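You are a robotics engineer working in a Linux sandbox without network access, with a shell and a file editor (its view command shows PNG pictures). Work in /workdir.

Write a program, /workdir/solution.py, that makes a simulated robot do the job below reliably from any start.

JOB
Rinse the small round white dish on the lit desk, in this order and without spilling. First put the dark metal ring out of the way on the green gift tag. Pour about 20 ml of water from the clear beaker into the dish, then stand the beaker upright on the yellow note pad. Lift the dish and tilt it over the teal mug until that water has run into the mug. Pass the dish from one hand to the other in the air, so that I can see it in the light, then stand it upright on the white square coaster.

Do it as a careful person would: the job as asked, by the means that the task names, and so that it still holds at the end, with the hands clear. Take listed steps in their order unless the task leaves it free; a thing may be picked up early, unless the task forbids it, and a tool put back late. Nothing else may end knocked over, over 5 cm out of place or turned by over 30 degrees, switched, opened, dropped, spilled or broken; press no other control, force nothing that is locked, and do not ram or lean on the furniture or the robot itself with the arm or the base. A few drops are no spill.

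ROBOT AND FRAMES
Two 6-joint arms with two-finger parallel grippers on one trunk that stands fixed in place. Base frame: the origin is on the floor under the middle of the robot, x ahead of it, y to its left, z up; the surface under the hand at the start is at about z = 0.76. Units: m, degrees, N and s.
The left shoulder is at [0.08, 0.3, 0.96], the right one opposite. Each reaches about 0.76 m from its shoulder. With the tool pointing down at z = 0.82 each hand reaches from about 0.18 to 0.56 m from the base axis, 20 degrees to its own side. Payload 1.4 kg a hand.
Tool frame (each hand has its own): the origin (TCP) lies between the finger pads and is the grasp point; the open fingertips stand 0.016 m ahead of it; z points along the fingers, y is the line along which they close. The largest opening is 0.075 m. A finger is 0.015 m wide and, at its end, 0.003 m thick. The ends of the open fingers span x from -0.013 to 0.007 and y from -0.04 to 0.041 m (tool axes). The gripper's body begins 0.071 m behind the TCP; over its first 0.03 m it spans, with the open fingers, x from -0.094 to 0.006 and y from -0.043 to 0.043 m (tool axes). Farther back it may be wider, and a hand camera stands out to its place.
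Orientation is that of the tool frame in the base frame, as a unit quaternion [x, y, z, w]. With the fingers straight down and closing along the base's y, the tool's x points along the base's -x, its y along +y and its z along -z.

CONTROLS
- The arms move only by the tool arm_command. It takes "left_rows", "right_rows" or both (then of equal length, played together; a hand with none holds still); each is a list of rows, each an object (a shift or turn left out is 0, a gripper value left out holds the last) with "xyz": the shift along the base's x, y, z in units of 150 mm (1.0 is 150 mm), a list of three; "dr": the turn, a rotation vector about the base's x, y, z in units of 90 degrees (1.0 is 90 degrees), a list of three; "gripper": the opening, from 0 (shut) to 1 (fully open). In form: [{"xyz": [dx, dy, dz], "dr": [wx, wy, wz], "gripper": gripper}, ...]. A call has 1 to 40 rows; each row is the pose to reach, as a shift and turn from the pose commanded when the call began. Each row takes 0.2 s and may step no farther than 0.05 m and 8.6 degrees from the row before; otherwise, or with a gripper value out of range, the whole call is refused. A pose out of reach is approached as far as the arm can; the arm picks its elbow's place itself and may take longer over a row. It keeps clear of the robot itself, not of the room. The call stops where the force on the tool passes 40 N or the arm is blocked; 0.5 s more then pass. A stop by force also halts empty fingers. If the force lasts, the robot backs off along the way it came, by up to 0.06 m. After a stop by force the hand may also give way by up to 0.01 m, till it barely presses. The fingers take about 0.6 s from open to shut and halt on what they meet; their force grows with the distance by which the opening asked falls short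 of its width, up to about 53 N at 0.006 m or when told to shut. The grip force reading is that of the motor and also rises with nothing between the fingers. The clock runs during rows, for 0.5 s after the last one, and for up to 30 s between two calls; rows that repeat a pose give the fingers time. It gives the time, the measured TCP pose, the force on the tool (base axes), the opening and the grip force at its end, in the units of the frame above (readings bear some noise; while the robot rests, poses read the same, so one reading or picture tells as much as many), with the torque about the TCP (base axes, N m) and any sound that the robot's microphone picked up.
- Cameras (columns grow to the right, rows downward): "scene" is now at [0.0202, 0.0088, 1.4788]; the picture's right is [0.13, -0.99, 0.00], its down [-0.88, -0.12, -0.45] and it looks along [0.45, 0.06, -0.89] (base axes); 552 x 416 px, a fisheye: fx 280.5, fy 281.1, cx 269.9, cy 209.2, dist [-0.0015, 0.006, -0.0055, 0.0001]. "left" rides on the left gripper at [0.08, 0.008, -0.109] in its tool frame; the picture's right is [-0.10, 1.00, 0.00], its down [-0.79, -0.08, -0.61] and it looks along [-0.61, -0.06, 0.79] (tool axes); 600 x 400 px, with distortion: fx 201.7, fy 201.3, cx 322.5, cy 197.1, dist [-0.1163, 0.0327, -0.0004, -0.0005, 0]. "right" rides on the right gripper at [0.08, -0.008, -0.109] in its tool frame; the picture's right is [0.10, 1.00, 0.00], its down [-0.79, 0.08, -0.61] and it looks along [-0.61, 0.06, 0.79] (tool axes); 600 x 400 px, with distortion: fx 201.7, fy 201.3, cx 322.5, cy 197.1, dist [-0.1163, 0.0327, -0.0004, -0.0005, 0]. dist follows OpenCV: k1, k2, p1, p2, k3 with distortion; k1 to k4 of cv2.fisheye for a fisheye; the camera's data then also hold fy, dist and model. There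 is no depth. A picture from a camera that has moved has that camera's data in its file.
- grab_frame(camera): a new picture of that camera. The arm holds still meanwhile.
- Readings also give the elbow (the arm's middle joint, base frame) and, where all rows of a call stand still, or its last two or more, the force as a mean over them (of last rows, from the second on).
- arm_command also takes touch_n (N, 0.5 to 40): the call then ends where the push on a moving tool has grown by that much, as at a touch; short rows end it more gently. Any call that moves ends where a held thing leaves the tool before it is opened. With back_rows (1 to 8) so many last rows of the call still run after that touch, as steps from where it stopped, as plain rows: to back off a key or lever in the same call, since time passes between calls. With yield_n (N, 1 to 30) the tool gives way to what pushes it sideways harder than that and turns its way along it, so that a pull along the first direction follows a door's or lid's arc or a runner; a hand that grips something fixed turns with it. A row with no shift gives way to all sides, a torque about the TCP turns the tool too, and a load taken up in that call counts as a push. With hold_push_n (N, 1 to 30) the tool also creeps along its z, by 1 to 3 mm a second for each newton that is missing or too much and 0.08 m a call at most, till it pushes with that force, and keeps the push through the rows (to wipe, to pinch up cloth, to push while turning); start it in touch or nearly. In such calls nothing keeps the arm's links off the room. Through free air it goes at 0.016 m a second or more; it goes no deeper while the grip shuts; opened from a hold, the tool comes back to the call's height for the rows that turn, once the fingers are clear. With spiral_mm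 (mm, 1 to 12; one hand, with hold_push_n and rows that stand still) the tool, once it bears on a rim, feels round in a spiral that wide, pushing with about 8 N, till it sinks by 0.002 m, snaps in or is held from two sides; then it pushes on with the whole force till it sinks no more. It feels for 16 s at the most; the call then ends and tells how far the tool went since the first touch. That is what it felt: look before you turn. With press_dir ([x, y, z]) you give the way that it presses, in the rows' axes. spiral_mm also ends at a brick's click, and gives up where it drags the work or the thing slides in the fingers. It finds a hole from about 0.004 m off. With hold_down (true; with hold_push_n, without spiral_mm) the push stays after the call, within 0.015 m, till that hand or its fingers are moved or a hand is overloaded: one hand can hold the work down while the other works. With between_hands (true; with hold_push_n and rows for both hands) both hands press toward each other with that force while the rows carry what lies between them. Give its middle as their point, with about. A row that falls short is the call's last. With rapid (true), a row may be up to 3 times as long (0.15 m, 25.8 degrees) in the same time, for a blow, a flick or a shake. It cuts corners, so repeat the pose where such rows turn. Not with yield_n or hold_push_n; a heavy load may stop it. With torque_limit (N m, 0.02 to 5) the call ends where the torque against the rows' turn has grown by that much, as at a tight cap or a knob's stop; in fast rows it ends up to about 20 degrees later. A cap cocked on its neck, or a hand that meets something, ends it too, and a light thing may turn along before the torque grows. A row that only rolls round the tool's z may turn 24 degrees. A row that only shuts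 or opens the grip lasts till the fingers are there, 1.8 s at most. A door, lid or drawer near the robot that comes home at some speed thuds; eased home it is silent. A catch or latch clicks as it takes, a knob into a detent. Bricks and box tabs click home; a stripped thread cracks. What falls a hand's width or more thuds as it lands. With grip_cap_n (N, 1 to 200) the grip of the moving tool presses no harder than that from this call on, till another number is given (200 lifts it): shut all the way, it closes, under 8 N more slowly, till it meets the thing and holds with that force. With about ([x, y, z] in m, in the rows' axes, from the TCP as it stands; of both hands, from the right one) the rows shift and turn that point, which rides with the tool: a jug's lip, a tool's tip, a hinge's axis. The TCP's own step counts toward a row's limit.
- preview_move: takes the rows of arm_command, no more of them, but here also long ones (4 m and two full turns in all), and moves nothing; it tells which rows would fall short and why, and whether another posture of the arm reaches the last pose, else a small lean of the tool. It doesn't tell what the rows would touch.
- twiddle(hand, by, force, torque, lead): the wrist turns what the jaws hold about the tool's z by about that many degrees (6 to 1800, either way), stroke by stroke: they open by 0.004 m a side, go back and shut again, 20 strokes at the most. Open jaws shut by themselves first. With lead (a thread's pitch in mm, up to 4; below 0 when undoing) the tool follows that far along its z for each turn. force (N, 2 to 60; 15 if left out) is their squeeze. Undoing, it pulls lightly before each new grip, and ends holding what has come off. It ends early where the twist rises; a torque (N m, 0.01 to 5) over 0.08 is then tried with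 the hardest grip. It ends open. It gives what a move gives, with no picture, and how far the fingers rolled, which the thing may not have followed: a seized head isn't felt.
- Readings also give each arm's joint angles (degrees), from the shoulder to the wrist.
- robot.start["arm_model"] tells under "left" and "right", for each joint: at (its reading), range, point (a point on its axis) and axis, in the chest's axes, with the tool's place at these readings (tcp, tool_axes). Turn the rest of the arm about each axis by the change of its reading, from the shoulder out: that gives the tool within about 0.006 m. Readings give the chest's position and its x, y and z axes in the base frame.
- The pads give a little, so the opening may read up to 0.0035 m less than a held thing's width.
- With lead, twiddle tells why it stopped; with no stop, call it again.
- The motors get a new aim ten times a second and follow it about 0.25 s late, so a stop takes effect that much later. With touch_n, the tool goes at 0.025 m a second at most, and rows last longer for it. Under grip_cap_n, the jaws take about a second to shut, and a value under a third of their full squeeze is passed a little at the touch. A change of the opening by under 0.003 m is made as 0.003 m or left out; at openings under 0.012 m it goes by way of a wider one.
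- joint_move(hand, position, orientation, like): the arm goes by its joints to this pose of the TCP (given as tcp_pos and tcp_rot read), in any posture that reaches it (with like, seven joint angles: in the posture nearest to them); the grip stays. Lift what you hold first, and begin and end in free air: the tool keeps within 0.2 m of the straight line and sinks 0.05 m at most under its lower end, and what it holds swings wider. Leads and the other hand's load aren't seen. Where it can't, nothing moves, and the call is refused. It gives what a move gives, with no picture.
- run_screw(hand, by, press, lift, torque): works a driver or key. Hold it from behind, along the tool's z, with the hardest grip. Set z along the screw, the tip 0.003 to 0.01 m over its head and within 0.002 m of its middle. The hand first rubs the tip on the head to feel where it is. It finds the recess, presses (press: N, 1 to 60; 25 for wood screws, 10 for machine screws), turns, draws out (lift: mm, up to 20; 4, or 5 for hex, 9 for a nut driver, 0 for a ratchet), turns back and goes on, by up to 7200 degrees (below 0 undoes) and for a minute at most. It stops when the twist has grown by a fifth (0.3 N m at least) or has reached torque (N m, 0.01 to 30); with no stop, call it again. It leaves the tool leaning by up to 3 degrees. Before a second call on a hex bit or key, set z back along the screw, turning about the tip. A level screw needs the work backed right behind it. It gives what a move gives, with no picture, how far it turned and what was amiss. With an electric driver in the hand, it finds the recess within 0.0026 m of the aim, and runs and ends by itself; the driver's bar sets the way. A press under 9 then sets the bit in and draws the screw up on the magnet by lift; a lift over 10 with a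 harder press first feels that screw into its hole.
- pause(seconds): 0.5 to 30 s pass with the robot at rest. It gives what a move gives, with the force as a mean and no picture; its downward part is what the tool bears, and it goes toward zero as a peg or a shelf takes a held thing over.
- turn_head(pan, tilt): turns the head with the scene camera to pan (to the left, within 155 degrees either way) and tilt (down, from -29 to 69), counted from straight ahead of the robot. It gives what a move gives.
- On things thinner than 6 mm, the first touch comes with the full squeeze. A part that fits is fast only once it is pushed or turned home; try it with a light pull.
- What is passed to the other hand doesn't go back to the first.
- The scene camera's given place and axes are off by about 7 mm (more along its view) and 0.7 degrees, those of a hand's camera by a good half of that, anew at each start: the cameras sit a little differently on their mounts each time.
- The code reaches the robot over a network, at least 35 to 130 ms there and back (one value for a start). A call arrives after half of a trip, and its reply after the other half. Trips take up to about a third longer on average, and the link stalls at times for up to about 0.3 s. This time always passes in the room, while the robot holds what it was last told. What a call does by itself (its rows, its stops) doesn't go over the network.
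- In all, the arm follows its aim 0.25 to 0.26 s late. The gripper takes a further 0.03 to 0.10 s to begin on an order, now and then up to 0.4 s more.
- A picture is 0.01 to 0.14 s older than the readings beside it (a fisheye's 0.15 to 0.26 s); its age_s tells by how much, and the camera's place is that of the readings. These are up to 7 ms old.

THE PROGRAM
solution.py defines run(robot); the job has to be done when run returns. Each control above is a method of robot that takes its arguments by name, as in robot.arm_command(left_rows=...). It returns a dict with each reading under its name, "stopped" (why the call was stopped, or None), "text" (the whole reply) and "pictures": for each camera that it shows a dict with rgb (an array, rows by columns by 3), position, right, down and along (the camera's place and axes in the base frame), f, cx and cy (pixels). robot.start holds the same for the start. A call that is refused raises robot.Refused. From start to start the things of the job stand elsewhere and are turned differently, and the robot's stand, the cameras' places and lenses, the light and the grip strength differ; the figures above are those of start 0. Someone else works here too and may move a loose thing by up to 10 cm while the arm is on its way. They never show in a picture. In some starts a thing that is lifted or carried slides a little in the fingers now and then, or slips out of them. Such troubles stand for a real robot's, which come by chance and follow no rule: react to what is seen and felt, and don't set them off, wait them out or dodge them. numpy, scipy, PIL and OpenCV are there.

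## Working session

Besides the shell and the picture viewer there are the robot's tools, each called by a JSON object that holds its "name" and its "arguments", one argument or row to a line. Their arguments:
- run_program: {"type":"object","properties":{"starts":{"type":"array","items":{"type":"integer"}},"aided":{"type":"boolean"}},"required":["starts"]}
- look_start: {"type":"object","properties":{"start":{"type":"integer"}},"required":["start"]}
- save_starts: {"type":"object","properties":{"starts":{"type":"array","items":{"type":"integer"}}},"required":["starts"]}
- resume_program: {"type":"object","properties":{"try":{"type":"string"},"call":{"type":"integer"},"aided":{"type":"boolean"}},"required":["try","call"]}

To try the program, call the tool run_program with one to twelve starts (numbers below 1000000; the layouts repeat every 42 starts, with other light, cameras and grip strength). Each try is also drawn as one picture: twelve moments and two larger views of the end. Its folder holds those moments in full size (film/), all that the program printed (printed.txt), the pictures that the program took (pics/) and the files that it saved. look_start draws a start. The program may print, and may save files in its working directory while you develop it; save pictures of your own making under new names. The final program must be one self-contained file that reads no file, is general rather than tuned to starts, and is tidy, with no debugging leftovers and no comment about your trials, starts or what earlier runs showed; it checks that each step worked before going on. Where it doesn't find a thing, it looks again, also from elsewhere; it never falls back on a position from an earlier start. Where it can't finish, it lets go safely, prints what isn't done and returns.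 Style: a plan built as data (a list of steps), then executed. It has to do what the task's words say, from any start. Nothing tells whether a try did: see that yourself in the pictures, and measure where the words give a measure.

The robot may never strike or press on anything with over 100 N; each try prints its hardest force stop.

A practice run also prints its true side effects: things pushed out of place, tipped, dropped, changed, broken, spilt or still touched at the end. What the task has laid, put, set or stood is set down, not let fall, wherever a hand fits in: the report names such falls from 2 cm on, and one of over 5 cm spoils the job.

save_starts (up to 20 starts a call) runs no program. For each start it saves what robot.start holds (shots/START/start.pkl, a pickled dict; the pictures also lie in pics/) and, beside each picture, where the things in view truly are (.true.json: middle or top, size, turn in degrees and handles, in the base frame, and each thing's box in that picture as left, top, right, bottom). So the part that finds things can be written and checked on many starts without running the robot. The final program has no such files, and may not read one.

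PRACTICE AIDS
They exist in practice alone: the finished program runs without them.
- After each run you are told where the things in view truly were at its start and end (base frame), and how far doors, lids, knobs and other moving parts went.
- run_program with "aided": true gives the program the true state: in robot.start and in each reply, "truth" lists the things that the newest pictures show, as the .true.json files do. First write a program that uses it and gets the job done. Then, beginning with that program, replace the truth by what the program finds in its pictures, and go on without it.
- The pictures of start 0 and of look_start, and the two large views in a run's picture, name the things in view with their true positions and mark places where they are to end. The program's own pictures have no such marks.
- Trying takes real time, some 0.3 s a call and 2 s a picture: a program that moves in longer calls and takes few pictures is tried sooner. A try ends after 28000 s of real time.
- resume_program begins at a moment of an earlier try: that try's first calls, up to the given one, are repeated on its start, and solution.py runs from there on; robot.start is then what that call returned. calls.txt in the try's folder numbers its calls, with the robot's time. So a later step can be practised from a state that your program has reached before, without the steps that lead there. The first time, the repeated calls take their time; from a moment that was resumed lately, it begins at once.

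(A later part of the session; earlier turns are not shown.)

```bash
cd /workdir && cat src/p6*.py src/p7*.py
```

```text
# ----------------------------------------------------------------------------
# Where the hands truly are: a Kalman filter over the arms' errors and the things' places
# ----------------------------------------------------------------------------

ARM_ERRORS = (  # usual value and spread
    ((0,) * 6, (0.5, 0.5, 0.5, 1.6, 1.3, 3.2)),  # zero of each joint
    ((0, 0.06, 0.1, 0.3, 0, 0), (0.01, 0.05, 0.1, 0.3, 0.6, 0.6)),  # give of each joint per N m
    ((0,) * 6, (0.6,) * 6),  # gain of each joint
    ((-0.2, -1.2), (0.3, 0.4)),  # lean of the shoulder
    ((0, 0, -0.003), (0.009, 0.008, 0.003)),  # shift of the shoulder
    ((0,) * 6, (0.001,) * 3 + (0.4,) * 3),  # pose of the tool on the wrist
    ((0,) * 6, (0.0014, 0.0014, 0.0011, 0.2, 0.2, 0.22)),  # what holds near one posture only
)
USUAL, SPREAD = (np.concatenate(part) for part in zip(*ARM_ERRORS))
THINGS = ("mug", "dish", "beaker", "ring", "pad", "tag", "coaster")


def error_terms(hand, q, nearness):
    """For rows of joint angles: how each of ARM_ERRORS shifts and turns the tool (rows, 6, errors)."""
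    T, points, axes = arm_frames(hand, q)
    R, tcp, ones = T[:, :3, :3], T[:, None, :3, 3], np.ones((len(T), 1, 1))

    def swings(lines, through):
        return np.concatenate([np.radians(np.cross(lines, tcp - through)), lines], -1).transpose(0, 2, 1)

    masses = ((0.75, points[:, 2], 1), (0.6, points[:, 3], 2), (0.5, points[:, 4], 3), (0.76, tcp[:, 0] + R @ vec(-0.034, 0, -0.1), 5))
    torque = sum((np.cross(at[:, None] - points, -9.81 * mass * UP) * axes).sum(-1) * (np.arange(6) <= last) for mass, at, last in masses)
    J = swings(axes, points)
    on_wrist = np.block([[R, 0 * R], [0 * R, R]])
    return np.concatenate([J, J * torque[:, None], J * np.radians(q - vec(40, 30, 100, 20, 90, 0))[:, None],
                           swings(ones * np.eye(3)[:2], points[:, :1]), ones * np.eye(6)[:, :3], on_wrist,
                           np.reshape(nearness, (-1, 1, 1)) * ones * np.eye(6)], -1)


def displaced(poses, errors):
    return pose(poses[:, :3, 3] + errors[:, :3], turn(errors[:, 3:]) @ poses[:, :3, :3])


class Belief:
    def __init__(self):
        n = len(USUAL)
        self.part = {hand: slice(i * n, (i + 1) * n) for i, hand in enumerate(HANDS)}
        self.part.update({name: slice(2 * n + 2 * i, 2 * n + 2 * i + 2) for i, name in enumerate(THINGS)})
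        self.mean = np.r_[USUAL, USUAL, np.zeros(2 * len(THINGS))]
        self.covariance = np.diag(np.r_[SPREAD, SPREAD, np.ones(2 * len(THINGS))] ** 2)
        self.last_seen = {hand: np.zeros(6) for hand in HANDS}

    def nearness(self, hand, q):
        return np.exp(-np.sum(((q - self.last_seen[hand]) / 45) ** 2, axis=-1))

    def terms(self, hand, read):
        """The error of the tool at these read poses, as a linear map of the mean."""
        q = np.clip(joints_for(hand, read)[0], JOINT_LOW, JOINT_HIGH)
        terms = np.zeros((len(q), 6, len(self.mean)))
        terms[:, :, self.part[hand]] = error_terms(hand, q, self.nearness(hand, q))
        return terms

    def as_true(self, hand, read):
        return displaced(read, self.terms(hand, read) @ self.mean)

    def as_read(self, hand, true):
        read = true
        for _ in range(2):
            read = displaced(true, -self.terms(hand, read) @ self.mean)
        return read

    def fade(self, indices, keep, spread):
        self.mean[indices] *= keep
        self.covariance[indices] *= keep
        self.covariance[:, indices] *= keep
        self.covariance[indices, indices] += np.diag((1 - keep ** 2) * spread ** 2)

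    def arrive(self, hand, read):
        """Before a look: forgets what held only near the posture of the last one."""
        q, end = joints_for(hand, read)[0][0], self.part[hand].stop
        self.fade(slice(end - 6, end), 0.9 * self.nearness(hand, q), SPREAD[-6:])
        self.last_seen[hand] = q

    def put(self, name, place, spread):
        self.fade(self.part[name], 0.0, np.full(2, spread))
        self.mean[self.part[name]] = place[:2]

    def learn(self, rows, surprise, noise, gate=np.inf):
        """Takes in a measurement, unless it is more than `gate` spreads off what was expected."""
        doubt = rows @ self.covariance @ rows.T + noise
        if surprise @ np.linalg.solve(doubt, surprise) > gate ** 2:
            return False
        gain = self.covariance @ rows.T @ np.linalg.inv(doubt)
        self.mean += gain @ surprise
        self.covariance -= gain @ doubt @ gain.T
        return True


# ----------------------------------------------------------------------------
# Moving a hand and looking with it
# ----------------------------------------------------------------------------

FRICTION_LAG = vec(0.13, 0.58, 0.34, 0.24, 0.24, 0.24)  # degrees by which each joint trails its command
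JOINT_GIVE = vec(0.72, 0.72, 0.72, 2.9, 2.9, 2.9)  # degrees per N m
MASS = {"ring": 0.02, "beaker": 0.29, "dish": 0.07}
HELD_GAP = {"ring": (0.028, 0.039), "beaker": (0.062, 0.073), "dish": (0.0005, 0.011)}
BRISK, CAREFUL, SLOW = (0.036, 7.0), (0.018, 4.5), (0.007, 2.5)  # m and degrees a row


class Setback(Exception):
    """Something is not as the step expects it."""


def paced(hand, stops, pace):
    """Poses along straight legs between the stops, one a row, with a gentle start and end."""
    path = np.concatenate([stops[:1]] + [leg_poses(hand.name, a, b, True) for a, b in zip(stops, stops[1:])])
    joint_steps = np.abs(np.diff(hand.joints(path)[0], axis=0)).max(1)
    steps = [max(np.linalg.norm(shift) / pace[0], np.linalg.norm(rotation) / pace[1], joints / (1.2 * pace[1]), 1e-6)
             for (shift, rotation), joints in zip(map(difference, path[:-1], path[1:]), joint_steps)]
    marks = np.r_[0, np.cumsum(steps)]
    count = int(np.ceil(marks[-1])) + 3
    speeds = np.minimum(np.minimum(np.arange(count) + 1, count - np.arange(count)) / 4, 1)
    places = np.interp(np.cumsum(speeds) / speeds.sum() * marks[-1], marks, np.arange(len(path)))
    legs = np.minimum(places.astype(int), len(path) - 2)
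    return np.array([between(path[i], path[i + 1], place - i) for i, place in zip(legs, places)])


class Hand:
    def __init__(self, job, name):
        self.job, self.name = job, name
        self.command, self.unsure_moves, self.bias = self.read, 0, np.zeros(6)
        self.way, self.lead, self.borne = np.zeros(6), np.zeros(6), 0.0
        self.load, self.load_fit, self.near = None, 0.0, None
        self.given_mount = inverse(self.read) @ View(job.robot.start["pictures"][name]).pose
        self.mount = self.given_mount

    def reading(self, what):
        return self.job.readings[f"{self.name}_{what}"]

    @property
    def read(self):
        return pose(self.reading("tcp_pos"), Rotation.from_quat(self.reading("tcp_rot")).as_matrix())

    @property
    def pose(self):
        return self.job.belief.as_true(self.name, self.read[None])[0]

    @property
    def gap(self):
        return float(self.reading("finger_gap"))

    @property
    def held(self):
        """The pose of what the hand holds."""
        return self.pose @ self.load[1]

    def joints(self, poses):
        return joints_for(self.name, self.job.belief.as_read(self.name, np.reshape(poses, (-1, 4, 4))))

    def balls(self, loaded=True):
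        in_tool = hand_balls(self.name, self.gap)
        if self.load and loaded:
            in_tool = np.vstack([in_tool, load_balls(*self.load)])
        middles, radii = arm_balls(self.name, joints_for(self.name, self.pose)[0], in_tool)
        return middles[0], radii

    def send(self, commands, gap=None, **options):
        """Plays commanded poses as rows, cutting steps that are too long."""
        poses, last = [], self.command
        for T in commands:
            shift, rotation = difference(last, T)
            parts = int(max(np.linalg.norm(shift) / 0.048, np.linalg.norm(rotation) / 8.3)) + 1
            poses += [between(last, T, (k + 1) / parts) for k in range(parts)]
            last = T
        grip = {} if gap is None else {"gripper": float(np.clip(gap / WIDEST, 0, 1))}
        for begin in range(0, len(poses), 40):
            batch = poses[begin:begin + 40]
            rows = [{"xyz": (shift / 0.15).tolist(), "dr": (rotation / 90).tolist(), **grip}
                    for shift, rotation in (difference(self.command, T) for T in batch)]
            reply = self.job.call("arm_command", **{f"{self.name}_rows": rows}, **options)
            self.command, stopped, cut_short = batch[-1], reply["stopped"], "out of reach" in reply["text"]
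            if cut_short:
                self.unsure_moves = 2
            if stopped or np.linalg.norm(difference(self.command, self.read)[0]) > (0.025 if cut_short else 0.04):
                note("SHORT", *show_off(self.read, self.command), "q", joints_for(self.name, [self.command, self.read])[0].round(), self.job.readings["text"][:300])  # DEV
                self.command, self.unsure_moves = self.read, 2
                raise Setback(f"the {self.name} arm was stopped: {stopped or 'it fell short'}")

    def droop(self, q):
        """Degrees by which the joints would give under each kg of the load, for rows of joint angles."""
        if not self.load:
            return np.zeros_like(q)
        T, points, axes = arm_frames(self.name, q)
        middle = T[:, :3] @ self.load[1] @ vec(0, 0, 0.4 * ROUND[self.load[0]][2], 1)
        return JOINT_GIVE * (np.cross(middle[:, None] - points, -9.81 * UP) * axes).sum(-1)

    def drive(self, poses, learn=0.6, bearing=True, **options):
        """Goes through true poses, leading each joint by as much as friction and load hold it back."""
        wanted = np.clip(self.joints(poses)[0], JOINT_LOW + 1, JOINT_HIGH - 1)
        wanted = np.vstack([wanted, wanted[-1]])
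        mass = MASS[self.load[0]] if self.load and bearing else 0.0
        start = at = joints_for(self.name, self.read)[0][0]
        commands = []
        for q, droop in zip(wanted, self.droop(wanted)):
            moves = np.abs(q - at) > 0.1
            self.way, at = np.where(moves, np.sign(q - at), self.way), np.where(moves, q, at)
            self.lead += 0.6 * (self.way * FRICTION_LAG - self.lead)
            self.borne += 0.5 * (mass - self.borne)
            commands.append(q + self.bias + self.lead - self.borne * droop)
        self.send(arm_frames(self.name, np.clip(commands, JOINT_LOW + 0.2, JOINT_HIGH - 0.2))[0], **options)
        if self.unsure_moves and learn:  # a stop leaves the commanded pose unknown; where the arm ends up tells it
            missed = np.concatenate(difference(arm_frames(self.name, wanted[-1])[0][0], self.read))
            self.command, self.unsure_moves, learn = displaced(self.command[None], missed[None])[0], self.unsure_moves - 1, 0
            note("RESYNC", missed)  # DEV
        short = wanted[-1] - joints_for(self.name, self.read)[0][0]
        self.bias = np.clip(self.bias + learn * short * (at != start), -1.5, 1.5)
        note("drive", self.name, self.job.readings["clock"], "to", poses[-1][:3, 3], "off", *show_off(self.pose, poses[-1]), "bias", self.bias.round(2), "gap", self.gap)  # DEV

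    def follow(self, path, pace, **options):
        self.drive(paced(self, [self.pose, *path], pace), **options)

    def line(self, goal, pace=CAREFUL, **options):
        self.follow([goal], pace, **options)

    def settle(self, goal, within=0.0016, tries=2, learn=0.6):
        for _ in range(tries):
            shift, rotation = difference(self.pose, goal)
            if np.linalg.norm(shift) < within and np.linalg.norm(rotation) < 0.8:
                return
            self.line(goal, SLOW, learn=learn)

    def go(self, goal, pace=BRISK, gap=None, level=False, **near):
        """Finds a free way to the goal and takes it."""
        width = self.gap if gap is None else max(gap, self.gap)
        path, free = find_path(self.job.room_now(), self.name, self.pose, goal, width, self.load, level, **near)
        note("path", self.name, "free %.3f" % free)  # DEV
        if path is None:
            raise Setback(f"the {self.name} hand has no free way")
        self.follow(path, pace, gap=gap)

    def grip(self, gap, rows=2, **options):
        self.send([self.command] * rows, gap, **options)
        note("grip", self.name, gap, "->", self.gap, self.reading("finger_force"), self.pose[:3, 3], self.reading("force"))  # DEV

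    def close_on(self, name, thing, grip):
        """Shuts the fingers on a thing at this pose. They draw it to the middle between them."""
        self.grip(0)
        if not self.grips(name):
            raise Setback(f"the {self.name} fingers missed the {name}")
        in_tool = inverse(self.pose) @ thing
        self.load = name, shifted(in_tool, -carry(in_tool, grip[:3, 3])[1] * EY)

    def snapshot(self):
        """A picture, with the tool's read pose when it was taken. A stretched arm is given time to come to rest."""
        if joints_for(self.name, self.read)[0][0, 2] < 42:
            self.job.call("pause", seconds=1)
        view = self.job.picture(self.name)
        return view, view.pose @ inverse(self.given_mount)

    def calibrate(self, views):
        """Finds how the camera sits on the hand, from the open fingers in its pictures."""
        views = [view.copy() for view in views]
        for view in views:
            view.pose = self.given_mount
        outlines = finger_outlines(self.name, self.gap)
        shifts = grid(*[span(0.0135, 0.0015)] * 3)
        scores = sum(search_outline(view, outlines, np.eye(4), shifts) for view in views)
        fingers, fit, _ = fit_outline(views, lambda eye: outlines, pose(shifts[scores.argmax()]), [0.004] * 3 + [0.3] * 3)
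        self.mount = inverse(fingers) @ self.given_mount
        note("mount", self.name, (fingers[:3, 3] * 1000).round(1), rotvec_of(fingers[:3, :3]).round(2), "fit %.2f" % fit)  # DEV
        return fit

    def aimed(self, view, read):
        view.pose = self.job.belief.as_true(self.name, read[None])[0] @ self.mount
        return view

    def look(self, snapshot=None):
        """Takes a picture and learns from the furniture's edges how the hand is truly turned."""
        belief = self.job.belief
        view, self.seen_from = snapshot or self.snapshot()
        belief.arrive(self.name, self.seen_from)
        tool = self.aimed(view, self.seen_from).pose @ inverse(self.mount)
        view.hide_balls(*self.job.other(self).balls(loaded=False))
        if self.load:
            self.check_load(view.copy())
        hide_hand(view, tool, self.name, self.gap)
        bare = unhidden(view, self.job.room_now(), None)
        for name, T in self.job.room.things.items():
            if name in FLAT:
                bare.hide(carry(T, 1.2 * solid_points(name)))
        if self.load:
            bare.hide(carry(tool @ self.load[1], solid_points(self.load[0])), 6)
        rows = belief.terms(self.name, self.seen_from)[0, 3:]
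        doubt = max(np.sqrt(np.diag(rows @ belief.covariance @ rows.T).max()), 0.6)
        R, covariance = bare.room_turn(1.5 * doubt)
        took = belief.learn(rows, rotvec_of(R), 3 * covariance + 0.08 ** 2 * np.eye(3), gate=5)
        note("look", self.name, "turn", rotvec_of(R).round(2), "sd", np.sqrt(np.diag(covariance)).round(2), "doubt %.1f" % doubt, took)  # DEV
        self.view = self.aimed(view, self.seen_from)

    def check_load(self, view):
        """Makes sure that the thing is still held, and learns how it lies between the fingers."""
        name, in_tool = self.load
        view.pose = self.mount
        hide_hand(view, pose(), self.name, self.gap, fingers=name != "beaker")
        found, score = find_in_hand(view, name, in_tool)
        keep(self.name + "_held", view, [(name, in_tool, (255, 255, 0)), (name, found)], self)  # DEV
        note("held", self.name, name, "score %.2f" % score, "moved", *show_off(found, in_tool), "gap", self.gap)  # DEV
        if not self.grips(name):
            raise Setback(f"the {name} has left the {self.name} hand")
        self.load, self.load_fit = (name, found), score

    def grips(self, name):
        low, high = HELD_GAP[name]
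        return low <= self.gap <= high

    def view_of(self, name, place):
        """The last picture, with all covered that may hide a thing at this place."""
        view = unhidden(self.view, self.job.room_now(), name, place)
        if self.load:
            view.hide(carry(view.pose @ inverse(self.mount) @ self.load[1], solid_points(self.load[0])))
        return view

    def find(self, name, expected, reach, rise=0.004):
        """Looks for a thing in the last picture, first close to the expected pose. Gives its pose, a score and the covariance."""
        view, best = self.view_of(name, expected[:3, 3]), None
        doubt = (0.008, 0.008, 0.008, 0, 0, 3 * (name in FLAT))
        for half in sorted({min(reach, 0.006), reach}):
            shifts = grid(span(half, 0.0015), span(half, 0.0015), span(rise, 0.004))
            finding = find_thing(view, name, expected, shifts, (-4, 0, 4) if name in FLAT else (0,), doubt)
            if best is None or finding[1] > best[1] + 0.08:
                best = finding
        found, score, covariance = best
        keep(self.name + "_" + name, view, [(name, expected, (255, 255, 0)), (name, found)], self)  # DEV
        note("spot", self.name, name, "score %.2f" % score, "off", ((found[:3, 3] - expected[:3, 3]) * 1000).round(1), "sd", None if covariance is None else (np.sqrt(np.diag(covariance)[:3]) * 1000).round(1))  # DEV
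        return found, score, covariance

    def spot(self, name, reach=0.021, may_have_moved=True):
        """Finds a thing near its known place in the last picture, and learns from where it shows."""
        belief, room, view = self.job.belief, self.job.room_now(), self.view
        expected = room.things[name]
        found, score, covariance = self.find(name, expected, reach)
        if score < SEEN_WELL:
            return False
        terms = belief.terms(self.name, self.seen_from)[0]
        lever = found[:3, 3] - (view.pose @ inverse(self.mount))[:3, 3]
        rows = -terms[:3] - np.radians(np.cross(terms[3:].T, lever)).T
        rows[:2, belief.part[name]] += np.eye(2)
        sight = found[:3, 3] - view.eye
        noise = 3 * covariance[:3, :3] + 0.012 ** 2 * np.outer(sight, sight) + 0.0004 ** 2 * np.eye(3)
        if not belief.learn(rows, found[:3, 3] - expected[:3, 3], noise, gate=4):
            if score < SEEN_SURELY or not may_have_moved:
                return False
            note("moved", name)  # DEV
            belief.put(name, expected[:3, 3], 0.03)
            belief.learn(rows, found[:3, 3] - expected[:3, 3], noise)
        room.things[name][:3, :3] = found[:3, :3]
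        self.aimed(self.view, self.seen_from)
        return True


# ----------------------------------------------------------------------------
# The robot and what it knows of the desk
# ----------------------------------------------------------------------------

HEAD_AIMS = ((0, 55), (12, 50), (-12, 60))


def parked(name):
    return pose(vec(0.29, 0.37 * MIRROR[name], 0.97), tool_axes(0, 55))


class Job:
    def __init__(self, robot):
        self.robot, self.readings = robot, robot.start
        self.belief, self.room = Belief(), Room()
        self.left, self.right = self.hands = [Hand(self, name) for name in HANDS]
        self.head = None
        self.attempt = 0
        self.placed, self.beaker_fill, self.dips, self.emptied, self.passed_to = set(), None, 0, False, None

    def call(self, control, **arguments):
        self.readings = getattr(self.robot, control)(**arguments)
        return self.readings

    def dump(self, tag):  # DEV
        __import__("devrun").dump(self, tag)  # DEV

    def picture(self, camera):
        return View(self.robot.grab_frame(camera=camera)["pictures"][camera])

    def other(self, hand):
        return self.right if hand is self.left else self.left

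    def holder(self, name):
        return next((hand for hand in self.hands if hand.load and hand.load[0] == name), None)

    def room_now(self):
        for name, T in self.room.things.items():
            T[:2, 3] = self.belief.mean[self.belief.part[name]]
        self.room.arms = {hand.name: hand.balls() for hand in self.hands}
        return self.room

    def place(self, name):
        return self.room_now().place(name)

    def put(self, name, T, spread):
        self.room.things[name] = T.copy()
        self.belief.put(name, T[:3, 3], spread)

    def aim_head(self, aim):
        """Turns the head, and sets its camera right by the furniture."""
        self.call("turn_head", pan=aim[0], tilt=aim[1])
        self.call("pause", seconds=0.5)
        self.head = pose(), np.zeros(3)
        view = self.overview()
        R, _ = view.room_turn(1.0)
        view.pose[:3, :3] = R @ view.pose[:3, :3]
        corner, fit = find_desk(view)
        note("desk", corner, "fit %.2f" % fit, rotvec_of(R))  # DEV
        if fit < 0.4:
            return None
        if self.room.corner is None:
            self.room.corner = corner * vec(1, 1, 0)
        self.head = pose(R=R), self.room.corner - corner
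        view.pose[:3, 3] += self.head[1]
        return view

    def overview(self):
        view = self.picture("scene")
        view.pose = pose(view.eye + self.head[1], self.head[0][:3, :3] @ view.pose[:3, :3])
        for hand in self.hands:
            view.hide_balls(*hand.balls(loaded=False))
            if hand.load:
                view.hide(carry(hand.held, solid_points(hand.load[0])))
        return view

    def survey(self, view=None):
        """Checks all loose things, from the head unless a view is given. Gives the names of those that moved."""
        view, room, moved = view or self.overview(), self.room_now(), []
        for name in THINGS:
            if self.holder(name):
                continue
            known = room.things.get(name)
            found, score, hidden = known, 0.0, False
            if known is not None:
                part = unhidden(view, room, name, known[:3, 3])
                found, score, _ = find_thing(part, name, known, grid(span(0.012, 0.002), span(0.012, 0.002), [0]))
                hidden = share_in_sight(part, name, known) < 0.6
            if score < SEEN_WELL:
                found, score = self.search(view, name)
            if hidden and (score < 0.9 - 0.1 * self.attempt or share_in_sight(unhidden(view, room, name, found[:3, 3]), name, found) < 0.95):
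                continue
            note("survey", name, "score %.2f" % score, "hidden" * int(hidden), found[:3, 3], "" if known is None else ((found - known)[:2, 3] * 1000).round())  # DEV
            if score >= SEEN_WELL and (known is None or np.linalg.norm((found - known)[:2, 3]) > (0.02 if hidden else 0.01)):
                self.put(name, found, 0.0025)
                moved.append(name)
                note("MOVED" * (known is not None), name)  # DEV
                if name == "mug":
                    room.handle = find_handle(view, found)
        keep("scene", view, list(room.things.items()))  # DEV
        return moved

    def shows(self, name):
        """Whether the head sees a thing upright at its known place."""
        known = self.room_now().things[name]
        view = unhidden(self.overview(), self.room, name, known[:3, 3])
        return find_thing(view, name, known, grid(span(0.008, 0.002), span(0.008, 0.002), [0]))[1] >= SEEN_WELL

    def search(self, view, name):
        """Looks for a thing anywhere: in the dish, on the desk or on a flat thing."""
        room, nearby = self.room, grid(span(0.012, 0.002), span(0.012, 0.002), [0])
        if name == "ring" and "dish" in room.things:
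            found, score, _ = find_thing(view, name, pose(room.place("dish") + RING_SEAT * UP), nearby)
            if score > SEEN_WELL:
                return found, score
        view = unhidden(view, room, name)
        found, score, _ = find_on_desk(view, name, room.corner)
        for support in FLAT.keys() & room.things.keys() if name in ROUND else ():
            if np.linalg.norm((found - room.things[support])[:2, 3]) < FLAT[support][0] / 2:
                return find_thing(view, name, shifted(found, FLAT[support][2] * UP), nearby)[:2]
        return found, score
```

```bash
cd /workdir && cat src/p8*.py; cat t32.py devrun.py pexp.py
```

```text
# ----------------------------------------------------------------------------
# Choosing grips. A grip is the tool's pose in the frame of the thing, for a hand heading along x.
# ----------------------------------------------------------------------------

OPENING = {"ring": 0.045, "beaker": WIDEST, "dish": 0.02}
OPENING_ON_WAY = 0.036
LEANS = {  # by how much and toward which side (0: toward the hand) a thing may lean as it is set down
    "ring": [(0, 0), (7, 180), *itertools.product((7, 14, 21), (-50, 0, 50))],
    "beaker": [(0, 0)],
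    "dish": [(0, 0), (8, 0), (16, 0)],
}
FINGERTIP = vec(0.006, 0, 0.016)
DISH_SLOPE = 48.4
EMPTYING_TILT = 88


def strain(hand, room, poses, gap, load=None, **near):
    """How tight each row of poses is for the arm's reach and for the room round it (inf: it won't do)."""
    poses = np.reshape(poses, (len(poses), -1, 4, 4))
    cost = np.full(len(poses), np.inf)
    rough = np.flatnonzero(joints_for(hand.name, poses)[1].reshape(len(poses), -1).min(1) > -10)
    for rows in np.array_split(rough, len(rough) * poses.shape[1] // 1500 + 1):
        if len(rows):
            slack = hand.joints(poses[rows])[1].reshape(len(rows), -1).min(1)
            free = room.clearance(hand.name, joints_for(hand.name, poses[rows])[0], gap, load, **near).reshape(len(rows), -1).min(1)
            cost[rows] = np.where((slack > 0.5) & (free > 0.001), 6 * np.exp(-np.abs(slack) / 4) + 10 * np.exp(-np.abs(free) / 0.007), np.inf)
    return cost + 1.5 * np.sin(poses[:, -1, :3].reshape(len(poses), -1) @ room.whim) ** 2


def least(costs, what):
    if not np.isfinite(costs).any():
        raise Setback(f"there is no room to {what}")
    return int(np.argmin(costs))


def facing(hand, place):
    return heading_of(place - shoulder(hand.name))


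def ring_grip(pitch, in_dish):
    R = tool_axes(0, pitch)
    return pose(vec(-0.002 if in_dish else 0.004, 0, 0.008) - R @ FINGERTIP, R)


def beaker_grip(pitch, height):
    return pose(vec(0.002, 0, height), tool_axes(0, pitch))


def dish_grip(slant, flip):
    """A pinch on the wall. `flip` is the side of the camera, and `slant` lowers the hand toward that side."""
    _, top, height = ROUND["dish"]
    R = tool_axes(0, DISH_SLOPE, 90 * flip) @ about(EY, -slant)
    on_wall = vec(0.0012 - top, 0, height) + 0.007 * tool_axes(0, DISH_SLOPE)[:, 2]
    return pose(on_wall - R @ vec(0.00014 * slant - 0.008, 0, 0.006), R)


def viewpoint(hand, room, target, swing, pitch, roll):
    """A free pose from which the hand's camera has the target in sight."""
    tries = grid(swing + span(20, 10), pitch + span(10, 10), (0.05, 0.09, 0.13), (0.11, 0.14, 0.17, 0.2))
    headings = facing(hand, target) + tries[:, 0]
    poses = pose(target - tries[:, 2:3] * heading_vec(headings) + tries[:, 3:] * UP, tool_axes(headings, tries[:, 1], roll))
    costs = 3 * strain(hand, room, poses, WIDEST) + np.abs(tries - (swing, pitch, 0.05, 0.11)) @ (0.02, 0.02, 4, 6)
    return poses[least(costs, "look")]


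def approach_of(name, grasp):
    """The poses on the way in: where the first and the last look are taken, and the grasp."""
    if name == "ring":
        backs = (0.075 * UP - 0.02 * grasp[..., :3, 2], 0.025 * UP)
    elif name == "beaker":
        level = unit(grasp[..., :3, 2] * vec(1, 1, 0))
        backs = (0.02 * UP - 0.085 * level, 0.005 * UP - 0.055 * level)
    else:
        backs = (0.05 * UP - 0.04 * grasp[..., :3, 2], -0.03 * grasp[..., :3, 2])
    return np.stack([shifted(grasp, back) for back in backs] + [grasp], -3)


def astride(way_in):
    """The pose on the way in at which the fingertips have just passed the dish's rim."""
    return between(way_in[1], way_in[2], 0.7)


def best_pick(hand, room, name, grip):
    """The cost and the heading of the best way to take a thing with this grip."""
    place = room.place(name)
    swings = span(75, 5)
    headings = facing(hand, place) + swings - heading_of(grip[:3, 2])
    poses = approach_of(name, pose(place, about(UP, headings)) @ grip)
    costs = strain(hand, room, poses, OPENING[name], target=(name, "dish") if name == "ring" else (name,), low=True) + (swings / 50) ** 2
    return costs.min(), headings[costs.argmin()]


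def spots_on(room, support, name):
    """Places on a flat support for the thing, and what each costs. At the outermost it juts out a little."""
    spare = np.maximum(spare_room(name, support) - 0.003, 0.001)
    offsets = grid(*[np.r_[np.linspace(-s, s, 9 if s > 0.02 else 3), -s - 0.006, s + 0.006] for s in spare], [0])
    costs = (np.linalg.norm(offsets, axis=1) / 0.016) ** 2 + 4 * (np.abs(offsets[:, :2]) > spare + 0.001).sum(1)
    return carry(room.things[support], offsets + FLAT[support][2] * UP), costs


def best_set_down(hand, room, name, in_tool, support):
    """The cost and the thing's pose (from the support's middle) of the best way to stand it there.

    Where the reach is short, the thing may come down on the edge of its foot.
    """
    places, off_middle = spots_on(room, support, name)
    grip, leans = inverse(in_tool), np.array(LEANS[name], float)
    spots, swings, ways = grid(np.arange(len(places)), span(48, 6), np.arange(len(leans))).T
    edges = -ROUND[name][0] * heading_vec(leans[:, 1])
    leaning = pose(edges, turn(leans[:, :1] * heading_vec(leans[:, 1] - 90))) @ pose(-edges) @ pose(R=about(UP, -heading_of(grip[:3, 2])))
    things = pose(places[spots], about(UP, facing(hand, places.mean(0)) + swings)) @ leaning[ways]
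    costs, best = off_middle[spots] + (swings / 50) ** 2 + (leans[ways, 0] / 7) ** 2, (np.inf, 0)
    for rows in np.array_split(np.argsort(costs), len(costs) // 200 + 1):
        if costs[rows[0]] < best[0]:
            poses = np.stack([shifted(things[rows] @ grip, rise * UP) for rise in (0, 0.035)], 1)
            totals = costs[rows] + strain(hand, room, poses, OPENING[name], (name, in_tool), target=(support,), low=True)
            best = min(best, (totals.min(), rows[totals.argmin()]))
    return best[0], shifted(things[best[1]], -room.place(support))


def best_free_place(hand, room):
    """A pose on the bare desk for the hand's load, near where it is now."""
    name, in_tool = hand.load
    grip = inverse(in_tool)
    tries = grid(np.arange(0.05, 0.2, 0.03), np.arange(0.05, 0.42, 0.03), span(40, 20))
    places = room.corner + np.c_[tries[:, :2], np.full(len(tries), DESK_Z)]
    poses = pose(places, about(UP, facing(hand, hand.pose[:3, 3]) + tries[:, 2] - heading_of(grip[:3, 2]))) @ grip
    costs = strain(hand, room, poses, OPENING[name], hand.load, low=True) + 5 * np.linalg.norm(places - hand.held[:3, 3], axis=1)
    for flat in FLAT.keys() & room.things.keys():
        costs += 5 * (np.linalg.norm(places - room.place(flat), axis=1) < 0.09)
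    return poses[least(costs, f"put the {name} down")] @ in_tool


def first(option):
    return option[0]


def best_of(options, what):
    """Of rows that begin with a cost, the rest of the cheapest."""
    return options[least([first(option) for option in options], what)][1:]


def plan_ring(job):
    room, options = job.room_now().supposing(), []
    for hand, pitch in itertools.product(job.hands, (39, 42, 46, 52)):
        grip = ring_grip(pitch, room.ring_in_dish())
        pick, heading = best_pick(hand, room, "ring", grip)
        put, _ = best_set_down(hand, room.supposing(ring=None), "ring", inverse(grip), "tag")
        options.append((pick + 1.5 * put + ((pitch - 48) / 12) ** 2, hand, pose(R=about(UP, heading)) @ grip))
        note("plan ring", hand.name, pitch, "%.2f %.2f" % (pick, put), heading)  # DEV
    return best_of(options, "take the ring to the tag")


def plan_beaker(job):
    """The left hand is liked better, as it doesn't see the glass against the white printer."""
    room, options = job.room_now().supposing(), []
    lifted = room.supposing(beaker=None)
    for hand, pitch, height in itertools.product(job.hands, (28, 33, 38), (0.055, 0.065)):
        grip = beaker_grip(pitch, height)
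        pick, heading = best_pick(hand, room, "beaker", grip)
        if np.isfinite(pick):
            put, _ = best_set_down(hand, lifted, "beaker", inverse(grip), "pad")
            pour = best_pour(hand, lifted, grip)[0]
            cost = pick + put + pour + ((pitch - 28) / 12) ** 2 + 30 * (height - 0.055) + 0.5 * (hand is job.right)
            options.append((cost, hand, pose(R=about(UP, heading)) @ grip))
            note("plan beaker", hand.name, pitch, height, "%.2f %.2f %.2f" % (pick, put, pour), heading)  # DEV
    return best_of(options, "take the beaker to the dish and the pad")


def plan_dish(job):
    """The hand that lifts the dish has to reach the mug, and the other one the coaster."""
    room, options = job.room_now().supposing(), []
    lifted = room.supposing(dish=None)
    for hand, slant, flip in itertools.product(job.hands, (0, 20, 40), (1, -1)):
        cost, heading = best_pick(hand, room, "dish", dish_grip(slant, flip))
        grip = pose(R=about(UP, heading)) @ dish_grip(slant, flip)
        if job.passed_to:
            cost += best_set_down(hand, lifted, "dish", inverse(grip), "coaster")[0] if job.passed_to is hand else np.inf
        elif not job.emptied:
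            cost += best_emptying(hand, lifted, grip, heading_of(grip[:3, 2]))[0]
        options.append((cost + (slant / 30) ** 2, hand, grip))
        note("plan dish", hand.name, slant, flip, "%.2f" % options[-1][0], heading)  # DEV
    if not job.passed_to:
        grips = {hand: last_grips(job.other(hand), lifted) for hand in job.hands}
        best = (np.inf,)
        for cost, hand, grip in sorted(options, key=first):
            if cost + grips[hand][0][0] < best[0]:
                best = min(best, (cost + best_passing(hand, lifted, grip, grips[hand])[0], hand, grip), key=first)
        options = [best]
    note("plan dish total %.2f" % min(o[0] for o in options))  # DEV
    return best_of(options, "take the dish")


def last_grips(hand, room):
    """The best grips with which a hand may take the dish over, each with the cost of reaching the coaster."""
    options = [(best_set_down(hand, room, "dish", inverse(dish_grip(slant, flip)), "coaster")[0] + (slant / 35) ** 2, dish_grip(slant, flip))
               for slant in (-10, 0, 15, 30, 45) for flip in (1, -1)]
    return sorted(options, key=first)[:4]


def tipped(name, lips, headings, tilts, sides):
    """Poses of a vessel that is tilted toward `headings`, with the rim's point at angle `sides` placed at `lips`."""
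    _, top, height = ROUND[name]
    return pose(lips, about(UP, headings) @ about(EY, tilts)) @ pose(-vec(top, 0, height), about(UP, -sides))


def over_dish(dish, heading, side, tilts):
    """Poses of the beaker with its lip over the dish, as low as its wall and its foot allow."""
    height = ROUND["beaker"][2]
    _, dish_top, dish_height = ROUND["dish"]
    slope = np.radians(np.clip(tilts, 1, 89))
    over_rim = dish_height + 0.011 + np.minimum(dish_top / np.tan(slope), height * np.cos(slope))
    over_desk = 0.013 + height * np.cos(slope)
    lips = dish + np.multiply.outer(np.maximum(over_rim, over_desk), UP)
    return tipped("beaker", lips, heading, tilts, side)


def over_mug(mug, heading, side, tilts):
    """Poses of the dish with its lip over the mug, as low as its wall allows."""
    wall = ROUND["dish"][2] / np.sin(np.radians(DISH_SLOPE))
    rise = ROUND["mug"][2] + 0.012 + wall * np.sin(np.radians(np.maximum(DISH_SLOPE - np.asarray(tilts), 0)))
    return tipped("dish", mug + np.multiply.outer(rise, UP) + 0.008 * heading_vec(heading), heading, tilts, side)


def best_pour(hand, room, grip):
    """The cost, heading and side of the best way to pour from the beaker. No finger lies under the lip."""
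    dish, hand_sign = room.place("dish"), MIRROR[hand.name]
    tries = grid(span(60, 10), (20, 35, 50, 60))
    headings = facing(hand, dish) + hand_sign * (tries[:, 0] - 30 - tries[:, 1])
    sides = heading_of(grip[:3, 2]) - hand_sign * tries[:, 1]
    poses = np.array([over_dish(dish, h, s, vec(0, 30, 50, 65, 80)) for h, s in zip(headings, sides)]) @ grip
    costs = strain(hand, room, poses, 0.07, ("beaker", inverse(grip)), target=("dish",), low=True)
    costs += (tries[:, 0] / 40) ** 2 + ((tries[:, 1] - 50) / 20) ** 2
    return costs.min(), headings[costs.argmin()], sides[costs.argmin()]


def best_emptying(hand, room, grip, tool_heading):
    """The cost, heading and side of the best way to tip the dish over the mug, away from the fingers."""
    tries = grid(span(90, 15), span(80, 20))
    sides = heading_of(-grip[:3, 3]) + tries[:, 1]
    headings = tool_heading + tries[:, 0] + sides - heading_of(grip[:3, 2])
    poses = np.array([over_mug(room.place("mug"), h, s, vec(0, 30, 55, 75, EMPTYING_TILT)) for h, s in zip(headings, sides)]) @ grip
    costs = strain(hand, room, poses, 0.004, ("dish", inverse(grip)), target=("mug",))
    costs += (tries[:, 0] / 90) ** 2 + (tries[:, 1] / 120) ** 2
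    return costs.min(), headings[costs.argmin()], sides[costs.argmin()]


def best_passing(giver, room, held, grips):
    """The cost, the giver's pose and the taker's grip of the best way to pass the dish."""
    taker, room, swings, options = giver.job.other(giver), room.supposing(), span(70, 10), []

    def from_own_side(hand, grip):
        return pose(R=about(UP, swings - 90 * MIRROR[hand.name] - heading_of(-grip[:3, 3]))) @ grip

    gives = from_own_side(giver, held)
    for depth, rise, tilt in grid((0.07,), (0.11, 0.15), span(20, 20)):
        dish = pose(vec(room.corner[0] + depth, 0, DESK_Z + rise), about(EY, tilt))
        give = strain(giver, room, dish @ gives, 0.004, ("dish", inverse(held))) + (swings / 90) ** 2 + (tilt / 20) ** 2
        for later, grip in grips:
            takes = from_own_side(taker, grip)
            take = strain(taker, room, dish @ approach_of("dish", takes), OPENING_ON_WAY) + later
            costs = give[:, None] + take + ((swings[:, None] - swings) / 35) ** 2
            options += [(costs[i, k], dish @ gives[i], held @ inverse(gives[i]) @ takes[k]) for i, k in np.argwhere(np.isfinite(costs))]
    best = (np.inf, None, None)
    for cost, held_out, grip in sorted(options, key=first)[:150]:
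        if cost < best[0]:
            middles, radii = arm_balls(giver.name, joints_for(giver.name, held_out)[0], hand_balls(giver.name, OPENING["dish"]))
            room.arms = {giver.name: (middles[0], radii)}
            way = held_out @ inverse(held) @ approach_of("dish", grip)
            best = min(best, (cost + strain(taker, room, way[None], OPENING_ON_WAY)[0], held_out, grip), key=first)
    note("plan passing", giver.name, "%.2f" % best[0])  # DEV
    return best
from dv import *
import sys,re
ims=[];lab=[]
for a in sys.argv[1:]:
    r,st=map(int,a.split(':')); dr='runs/%03d_start%d/'%(r,st); log=open(dr+'log.txt').read()
    L=re.findall(r'(?:LEVEL \S+ margin (\S+) ml (\S+) pool (\S+))|(PULSE)',log); seq=[]; cur=[]
    for m,ml,p,pu in L:
        if pu: seq.append(cur); cur=[]
        else: cur=(float(ml),float(p),float(m))
    seq.append(cur); f=seq[0][0]
    print(a,'fill %.0f'%f,' '.join('| out %.1f in %.1f'%(f-s[0],s[1]) for s in seq[1:]), re.findall(r'pour plan (.*)',log)[0][:40], re.findall(r'PULSE.*(\[.*\])',log))
    ks=re.findall(r'> k(\d+)_\w+_dish',log[log.find('===== 6'):])
    d=kl(r,st,int(ks[0])); v=d['view']; D=d['hand']['things']['dish'][:3,3]
    ims.append(topdown(v,D+[0,.06,0],0,half=.085,res=.0005)); lab.append(a)
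save(ims,6,lab)
import pickle, traceback, time, numpy as np
import core, devlog
from devlog import note
class Proxy:
    def __init__(s,r,calls=0): s._r=r; s.start=r.start; s.Refused=r.Refused; s.calls=calls
    def __getattr__(s,n):
        f=getattr(s._r,n)
        def g(**k):
            s.calls+=1; r=f(**k)
            if r.get('stopped') or r.get('sound') or 'out of reach' in r.get('text',''): note('!!','call',s.calls,n,r.get('stopped'),r.get('sound'),r.get('text','')[:1200].replace('\n',' / '))
            return r
        return g
def dump(job,tag):
    r=job.robot; job.robot=None; rd=job.readings; job.readings={k:v for k,v in rd.items() if k!='pictures'}
    vs=[getattr(h,'view',None) for h in job.hands]
    for h in job.hands: h.view=None
    job.calls=r.calls; pickle.dump(job,open('state_%s.pkl'%tag,'wb')); job.robot=r
    for h,v in zip(job.hands,vs): h.view=v
    note('== state',tag,'after call',r.calls,'real %.0fs'%(time.time()-devlog.D.t0))
def play(robot,state=None,first=0,last=99):
    if state is None: job=core.Job(Proxy(robot))
    else: job=pickle.load(open(state,'rb')); job.robot=Proxy(robot,job.calls)
    for i,st in list(enumerate(core.PLAN))[first:last+1]:
        note('=====',i,st[0])
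        try: ok=core.carry_out(job,*st)
        except Exception: note(traceback.format_exc()); print('crash in',st[0]); return
        if not ok: print('gave up',st[0]); return
        dump(job,str(i))

class Faulty(Proxy):
    """Dev only: lets the victim go once, to rehearse the recovery."""
    def arm_command(s,**k):
        real=Proxy.__getattr__(s,'arm_command'); job=s.job; f=s.faults[0] if s.faults else None
        h=f and job.holder(f['name'])
        if h and f'{h.name}_rows' in k and f.get('cond',lambda j:True)(job) and not (f['name']=='dish' and all(x.grips('dish') for x in job.hands)):
            key=f'{h.name}_rows'; rows=k[key]
            if np.linalg.norm(rows[-1]['xyz'])>.05:
                f['when']-=1
                if f['when']==0:
                    s.faults.pop(0); m=max(1,int(len(rows)*f['frac']))
                    real(**{key:rows[:m]})
                    real(**{key:[{'gripper':min(1,(h.gap+f.get('open',.012))/.075)}]*4})
                    r=dict(real(**{key:[{'gripper':0}]*2}))
                    note('INJECTED',f['name'],'gap',r[h.name+'_finger_gap'],r[h.name+'_tcp_pos'])
                    if r[h.name+'_finger_gap']<.001 or f['name']=='ring' and r[h.name+'_finger_gap']<.02: r['stopped']='the held thing left the tool'; return r
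                    d=np.array(rows[m-1]['xyz']); R=core.turn(np.array(rows[m-1]['dr'])*90)
                    rest=[dict(x,xyz=(np.array(x['xyz'])-d).tolist(),dr=(core.rotvec_of(core.turn(np.array(x['dr'])*90)@R.T)/90).tolist()) for x in rows[m:]]
                    return real(**{key:rest}) if rest else r
        return real(**k)
def play_faulty(robot,faults,last=99):
    p=Faulty(robot); p.faults=faults; job=p.job=core.Job(p); note('FAULTS',[{k:v for k,v in f.items() if k!='cond'} for f in faults])
    for i,st in list(enumerate(core.PLAN))[:last+1]:
        note('=====',i,st[0])
        try: ok=core.carry_out(job,*st)
        except Exception: note(traceback.format_exc()); print('crash in',st[0]); return
        if not ok: print('gave up',st[0]); core.carry_out(job,'let go',core.give_up,()); return
        dump(job,str(i))
import pickle, numpy as np, core, devrun, cv2
from core import *
from devlog import note, keep
from dv import topdown
def tilter(job,hand,heading,side,ahead,rim=.011,desk=.013):
    def tilted(tilts,ah=None):
        tilts=np.asarray(tilts,float); ah=np.broadcast_to(ahead if ah is None else ah,tilts.shape); slope=np.radians(np.clip(tilts,1,89))
        z=np.maximum(.027+rim+np.minimum((.0415+ah)/np.tan(slope),.11*np.cos(slope)),desk+.11*np.cos(slope))
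        return tipped('beaker',job.place('dish')+np.multiply.outer(z,UP)+np.multiply.outer(ah,heading_vec(heading)),heading,tilts,side)@inverse(hand.load[1])
    return tilted
def gauge(job,hand,tilted,heading):
    views=[]
    for tilt,back,rise in ((0,.05,.04),(10,.02,.01)):
        hand.go(shifted(tilted(tilt),rise*UP-back*heading_vec(heading)),CAREFUL,level=True); sight(hand,'dish'); views.append((hand.view,hand.pose)); keep('gauge',hand.view,[],hand)
    level,margin=level_of([waterline(v,T@hand.load[1]) for v,T in views]); note('LEVEL %.1f margin %.2f ml %.1f'%(level*1000,margin,millilitres(level))); return millilitres(level)
def prepare(robot,state,name='left'):
    job=pickle.load(open(state,'rb')); job.robot=devrun.Proxy(robot,job.calls)
    def only(job):
        hs=job.hands; job.hands=[h for h in hs if h.name==name]; now=job.room_now; job.room_now=lambda: job.room
        try: return plan_beaker(job)
        finally: job.hands=hs; del job.room_now
    PLANNERS['beaker']=only
    hand=holding(job,'beaker'); cost,heading,side=best_pour(hand,job.room_now(),inverse(hand.load[1]))
    job.x=heading,side,gauge(job,hand,tilter(job,hand,heading,side,0),heading); devrun.dump(job,'gauged'); return job
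def load(robot,state):
    job=pickle.load(open(state,'rb')); job.robot=devrun.Proxy(robot,job.calls); return job
def trial(job,profile,ahead,aheads=None,rim=.011,desk=.013,**opt):
    hand=job.holder('beaker'); heading,side,water=job.x; tilted=tilter(job,hand,heading,side,ahead,rim,desk); brim=brim_tilt(water)
    hand.follow(tilted(np.linspace(10,brim-6,9)),CAREFUL); hand.look(); hand.spot('dish'); hand.settle(tilted(brim-6),.002)
    hand.drive(tilted(brim+np.array(profile,float),aheads),learn=0,**opt)
    hand.follow(tilted(np.linspace(brim+profile[-1],10,8)),CAREFUL)
    w=gauge(job,hand,tilted,heading); note('POURED %.1f'%(water-w)); g=hand.view
    hand.go(shifted(tilted(0),.06*UP-.16*heading_vec(heading)),CAREFUL,level=True)
    o=job.other(hand); D=job.place('dish'); o.go(viewpoint(o,job.room_now(),D+.03*UP,0,72,0),gap=WIDEST); o.look(); o.spot('dish')
    k=[150/np.median(v.rgb[150:300,200:400,0]) for v in (o.view,)]
    from dv import zoom
    v=kl_last(); a=topdown(o.view,D,heading,gain=k[0],half=.11); b=topdown(g,D,heading,half=.11)
    im=np.hstack([a,b]); cv2.putText(im,'%.1f of %.0f ahead %s %s'%(water-w,water,ahead,np.round(profile,1).tolist()),(5,15),0,.45,(255,255,255),1); cv2.imwrite('top.png',im)
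def kl_last(): return None
```

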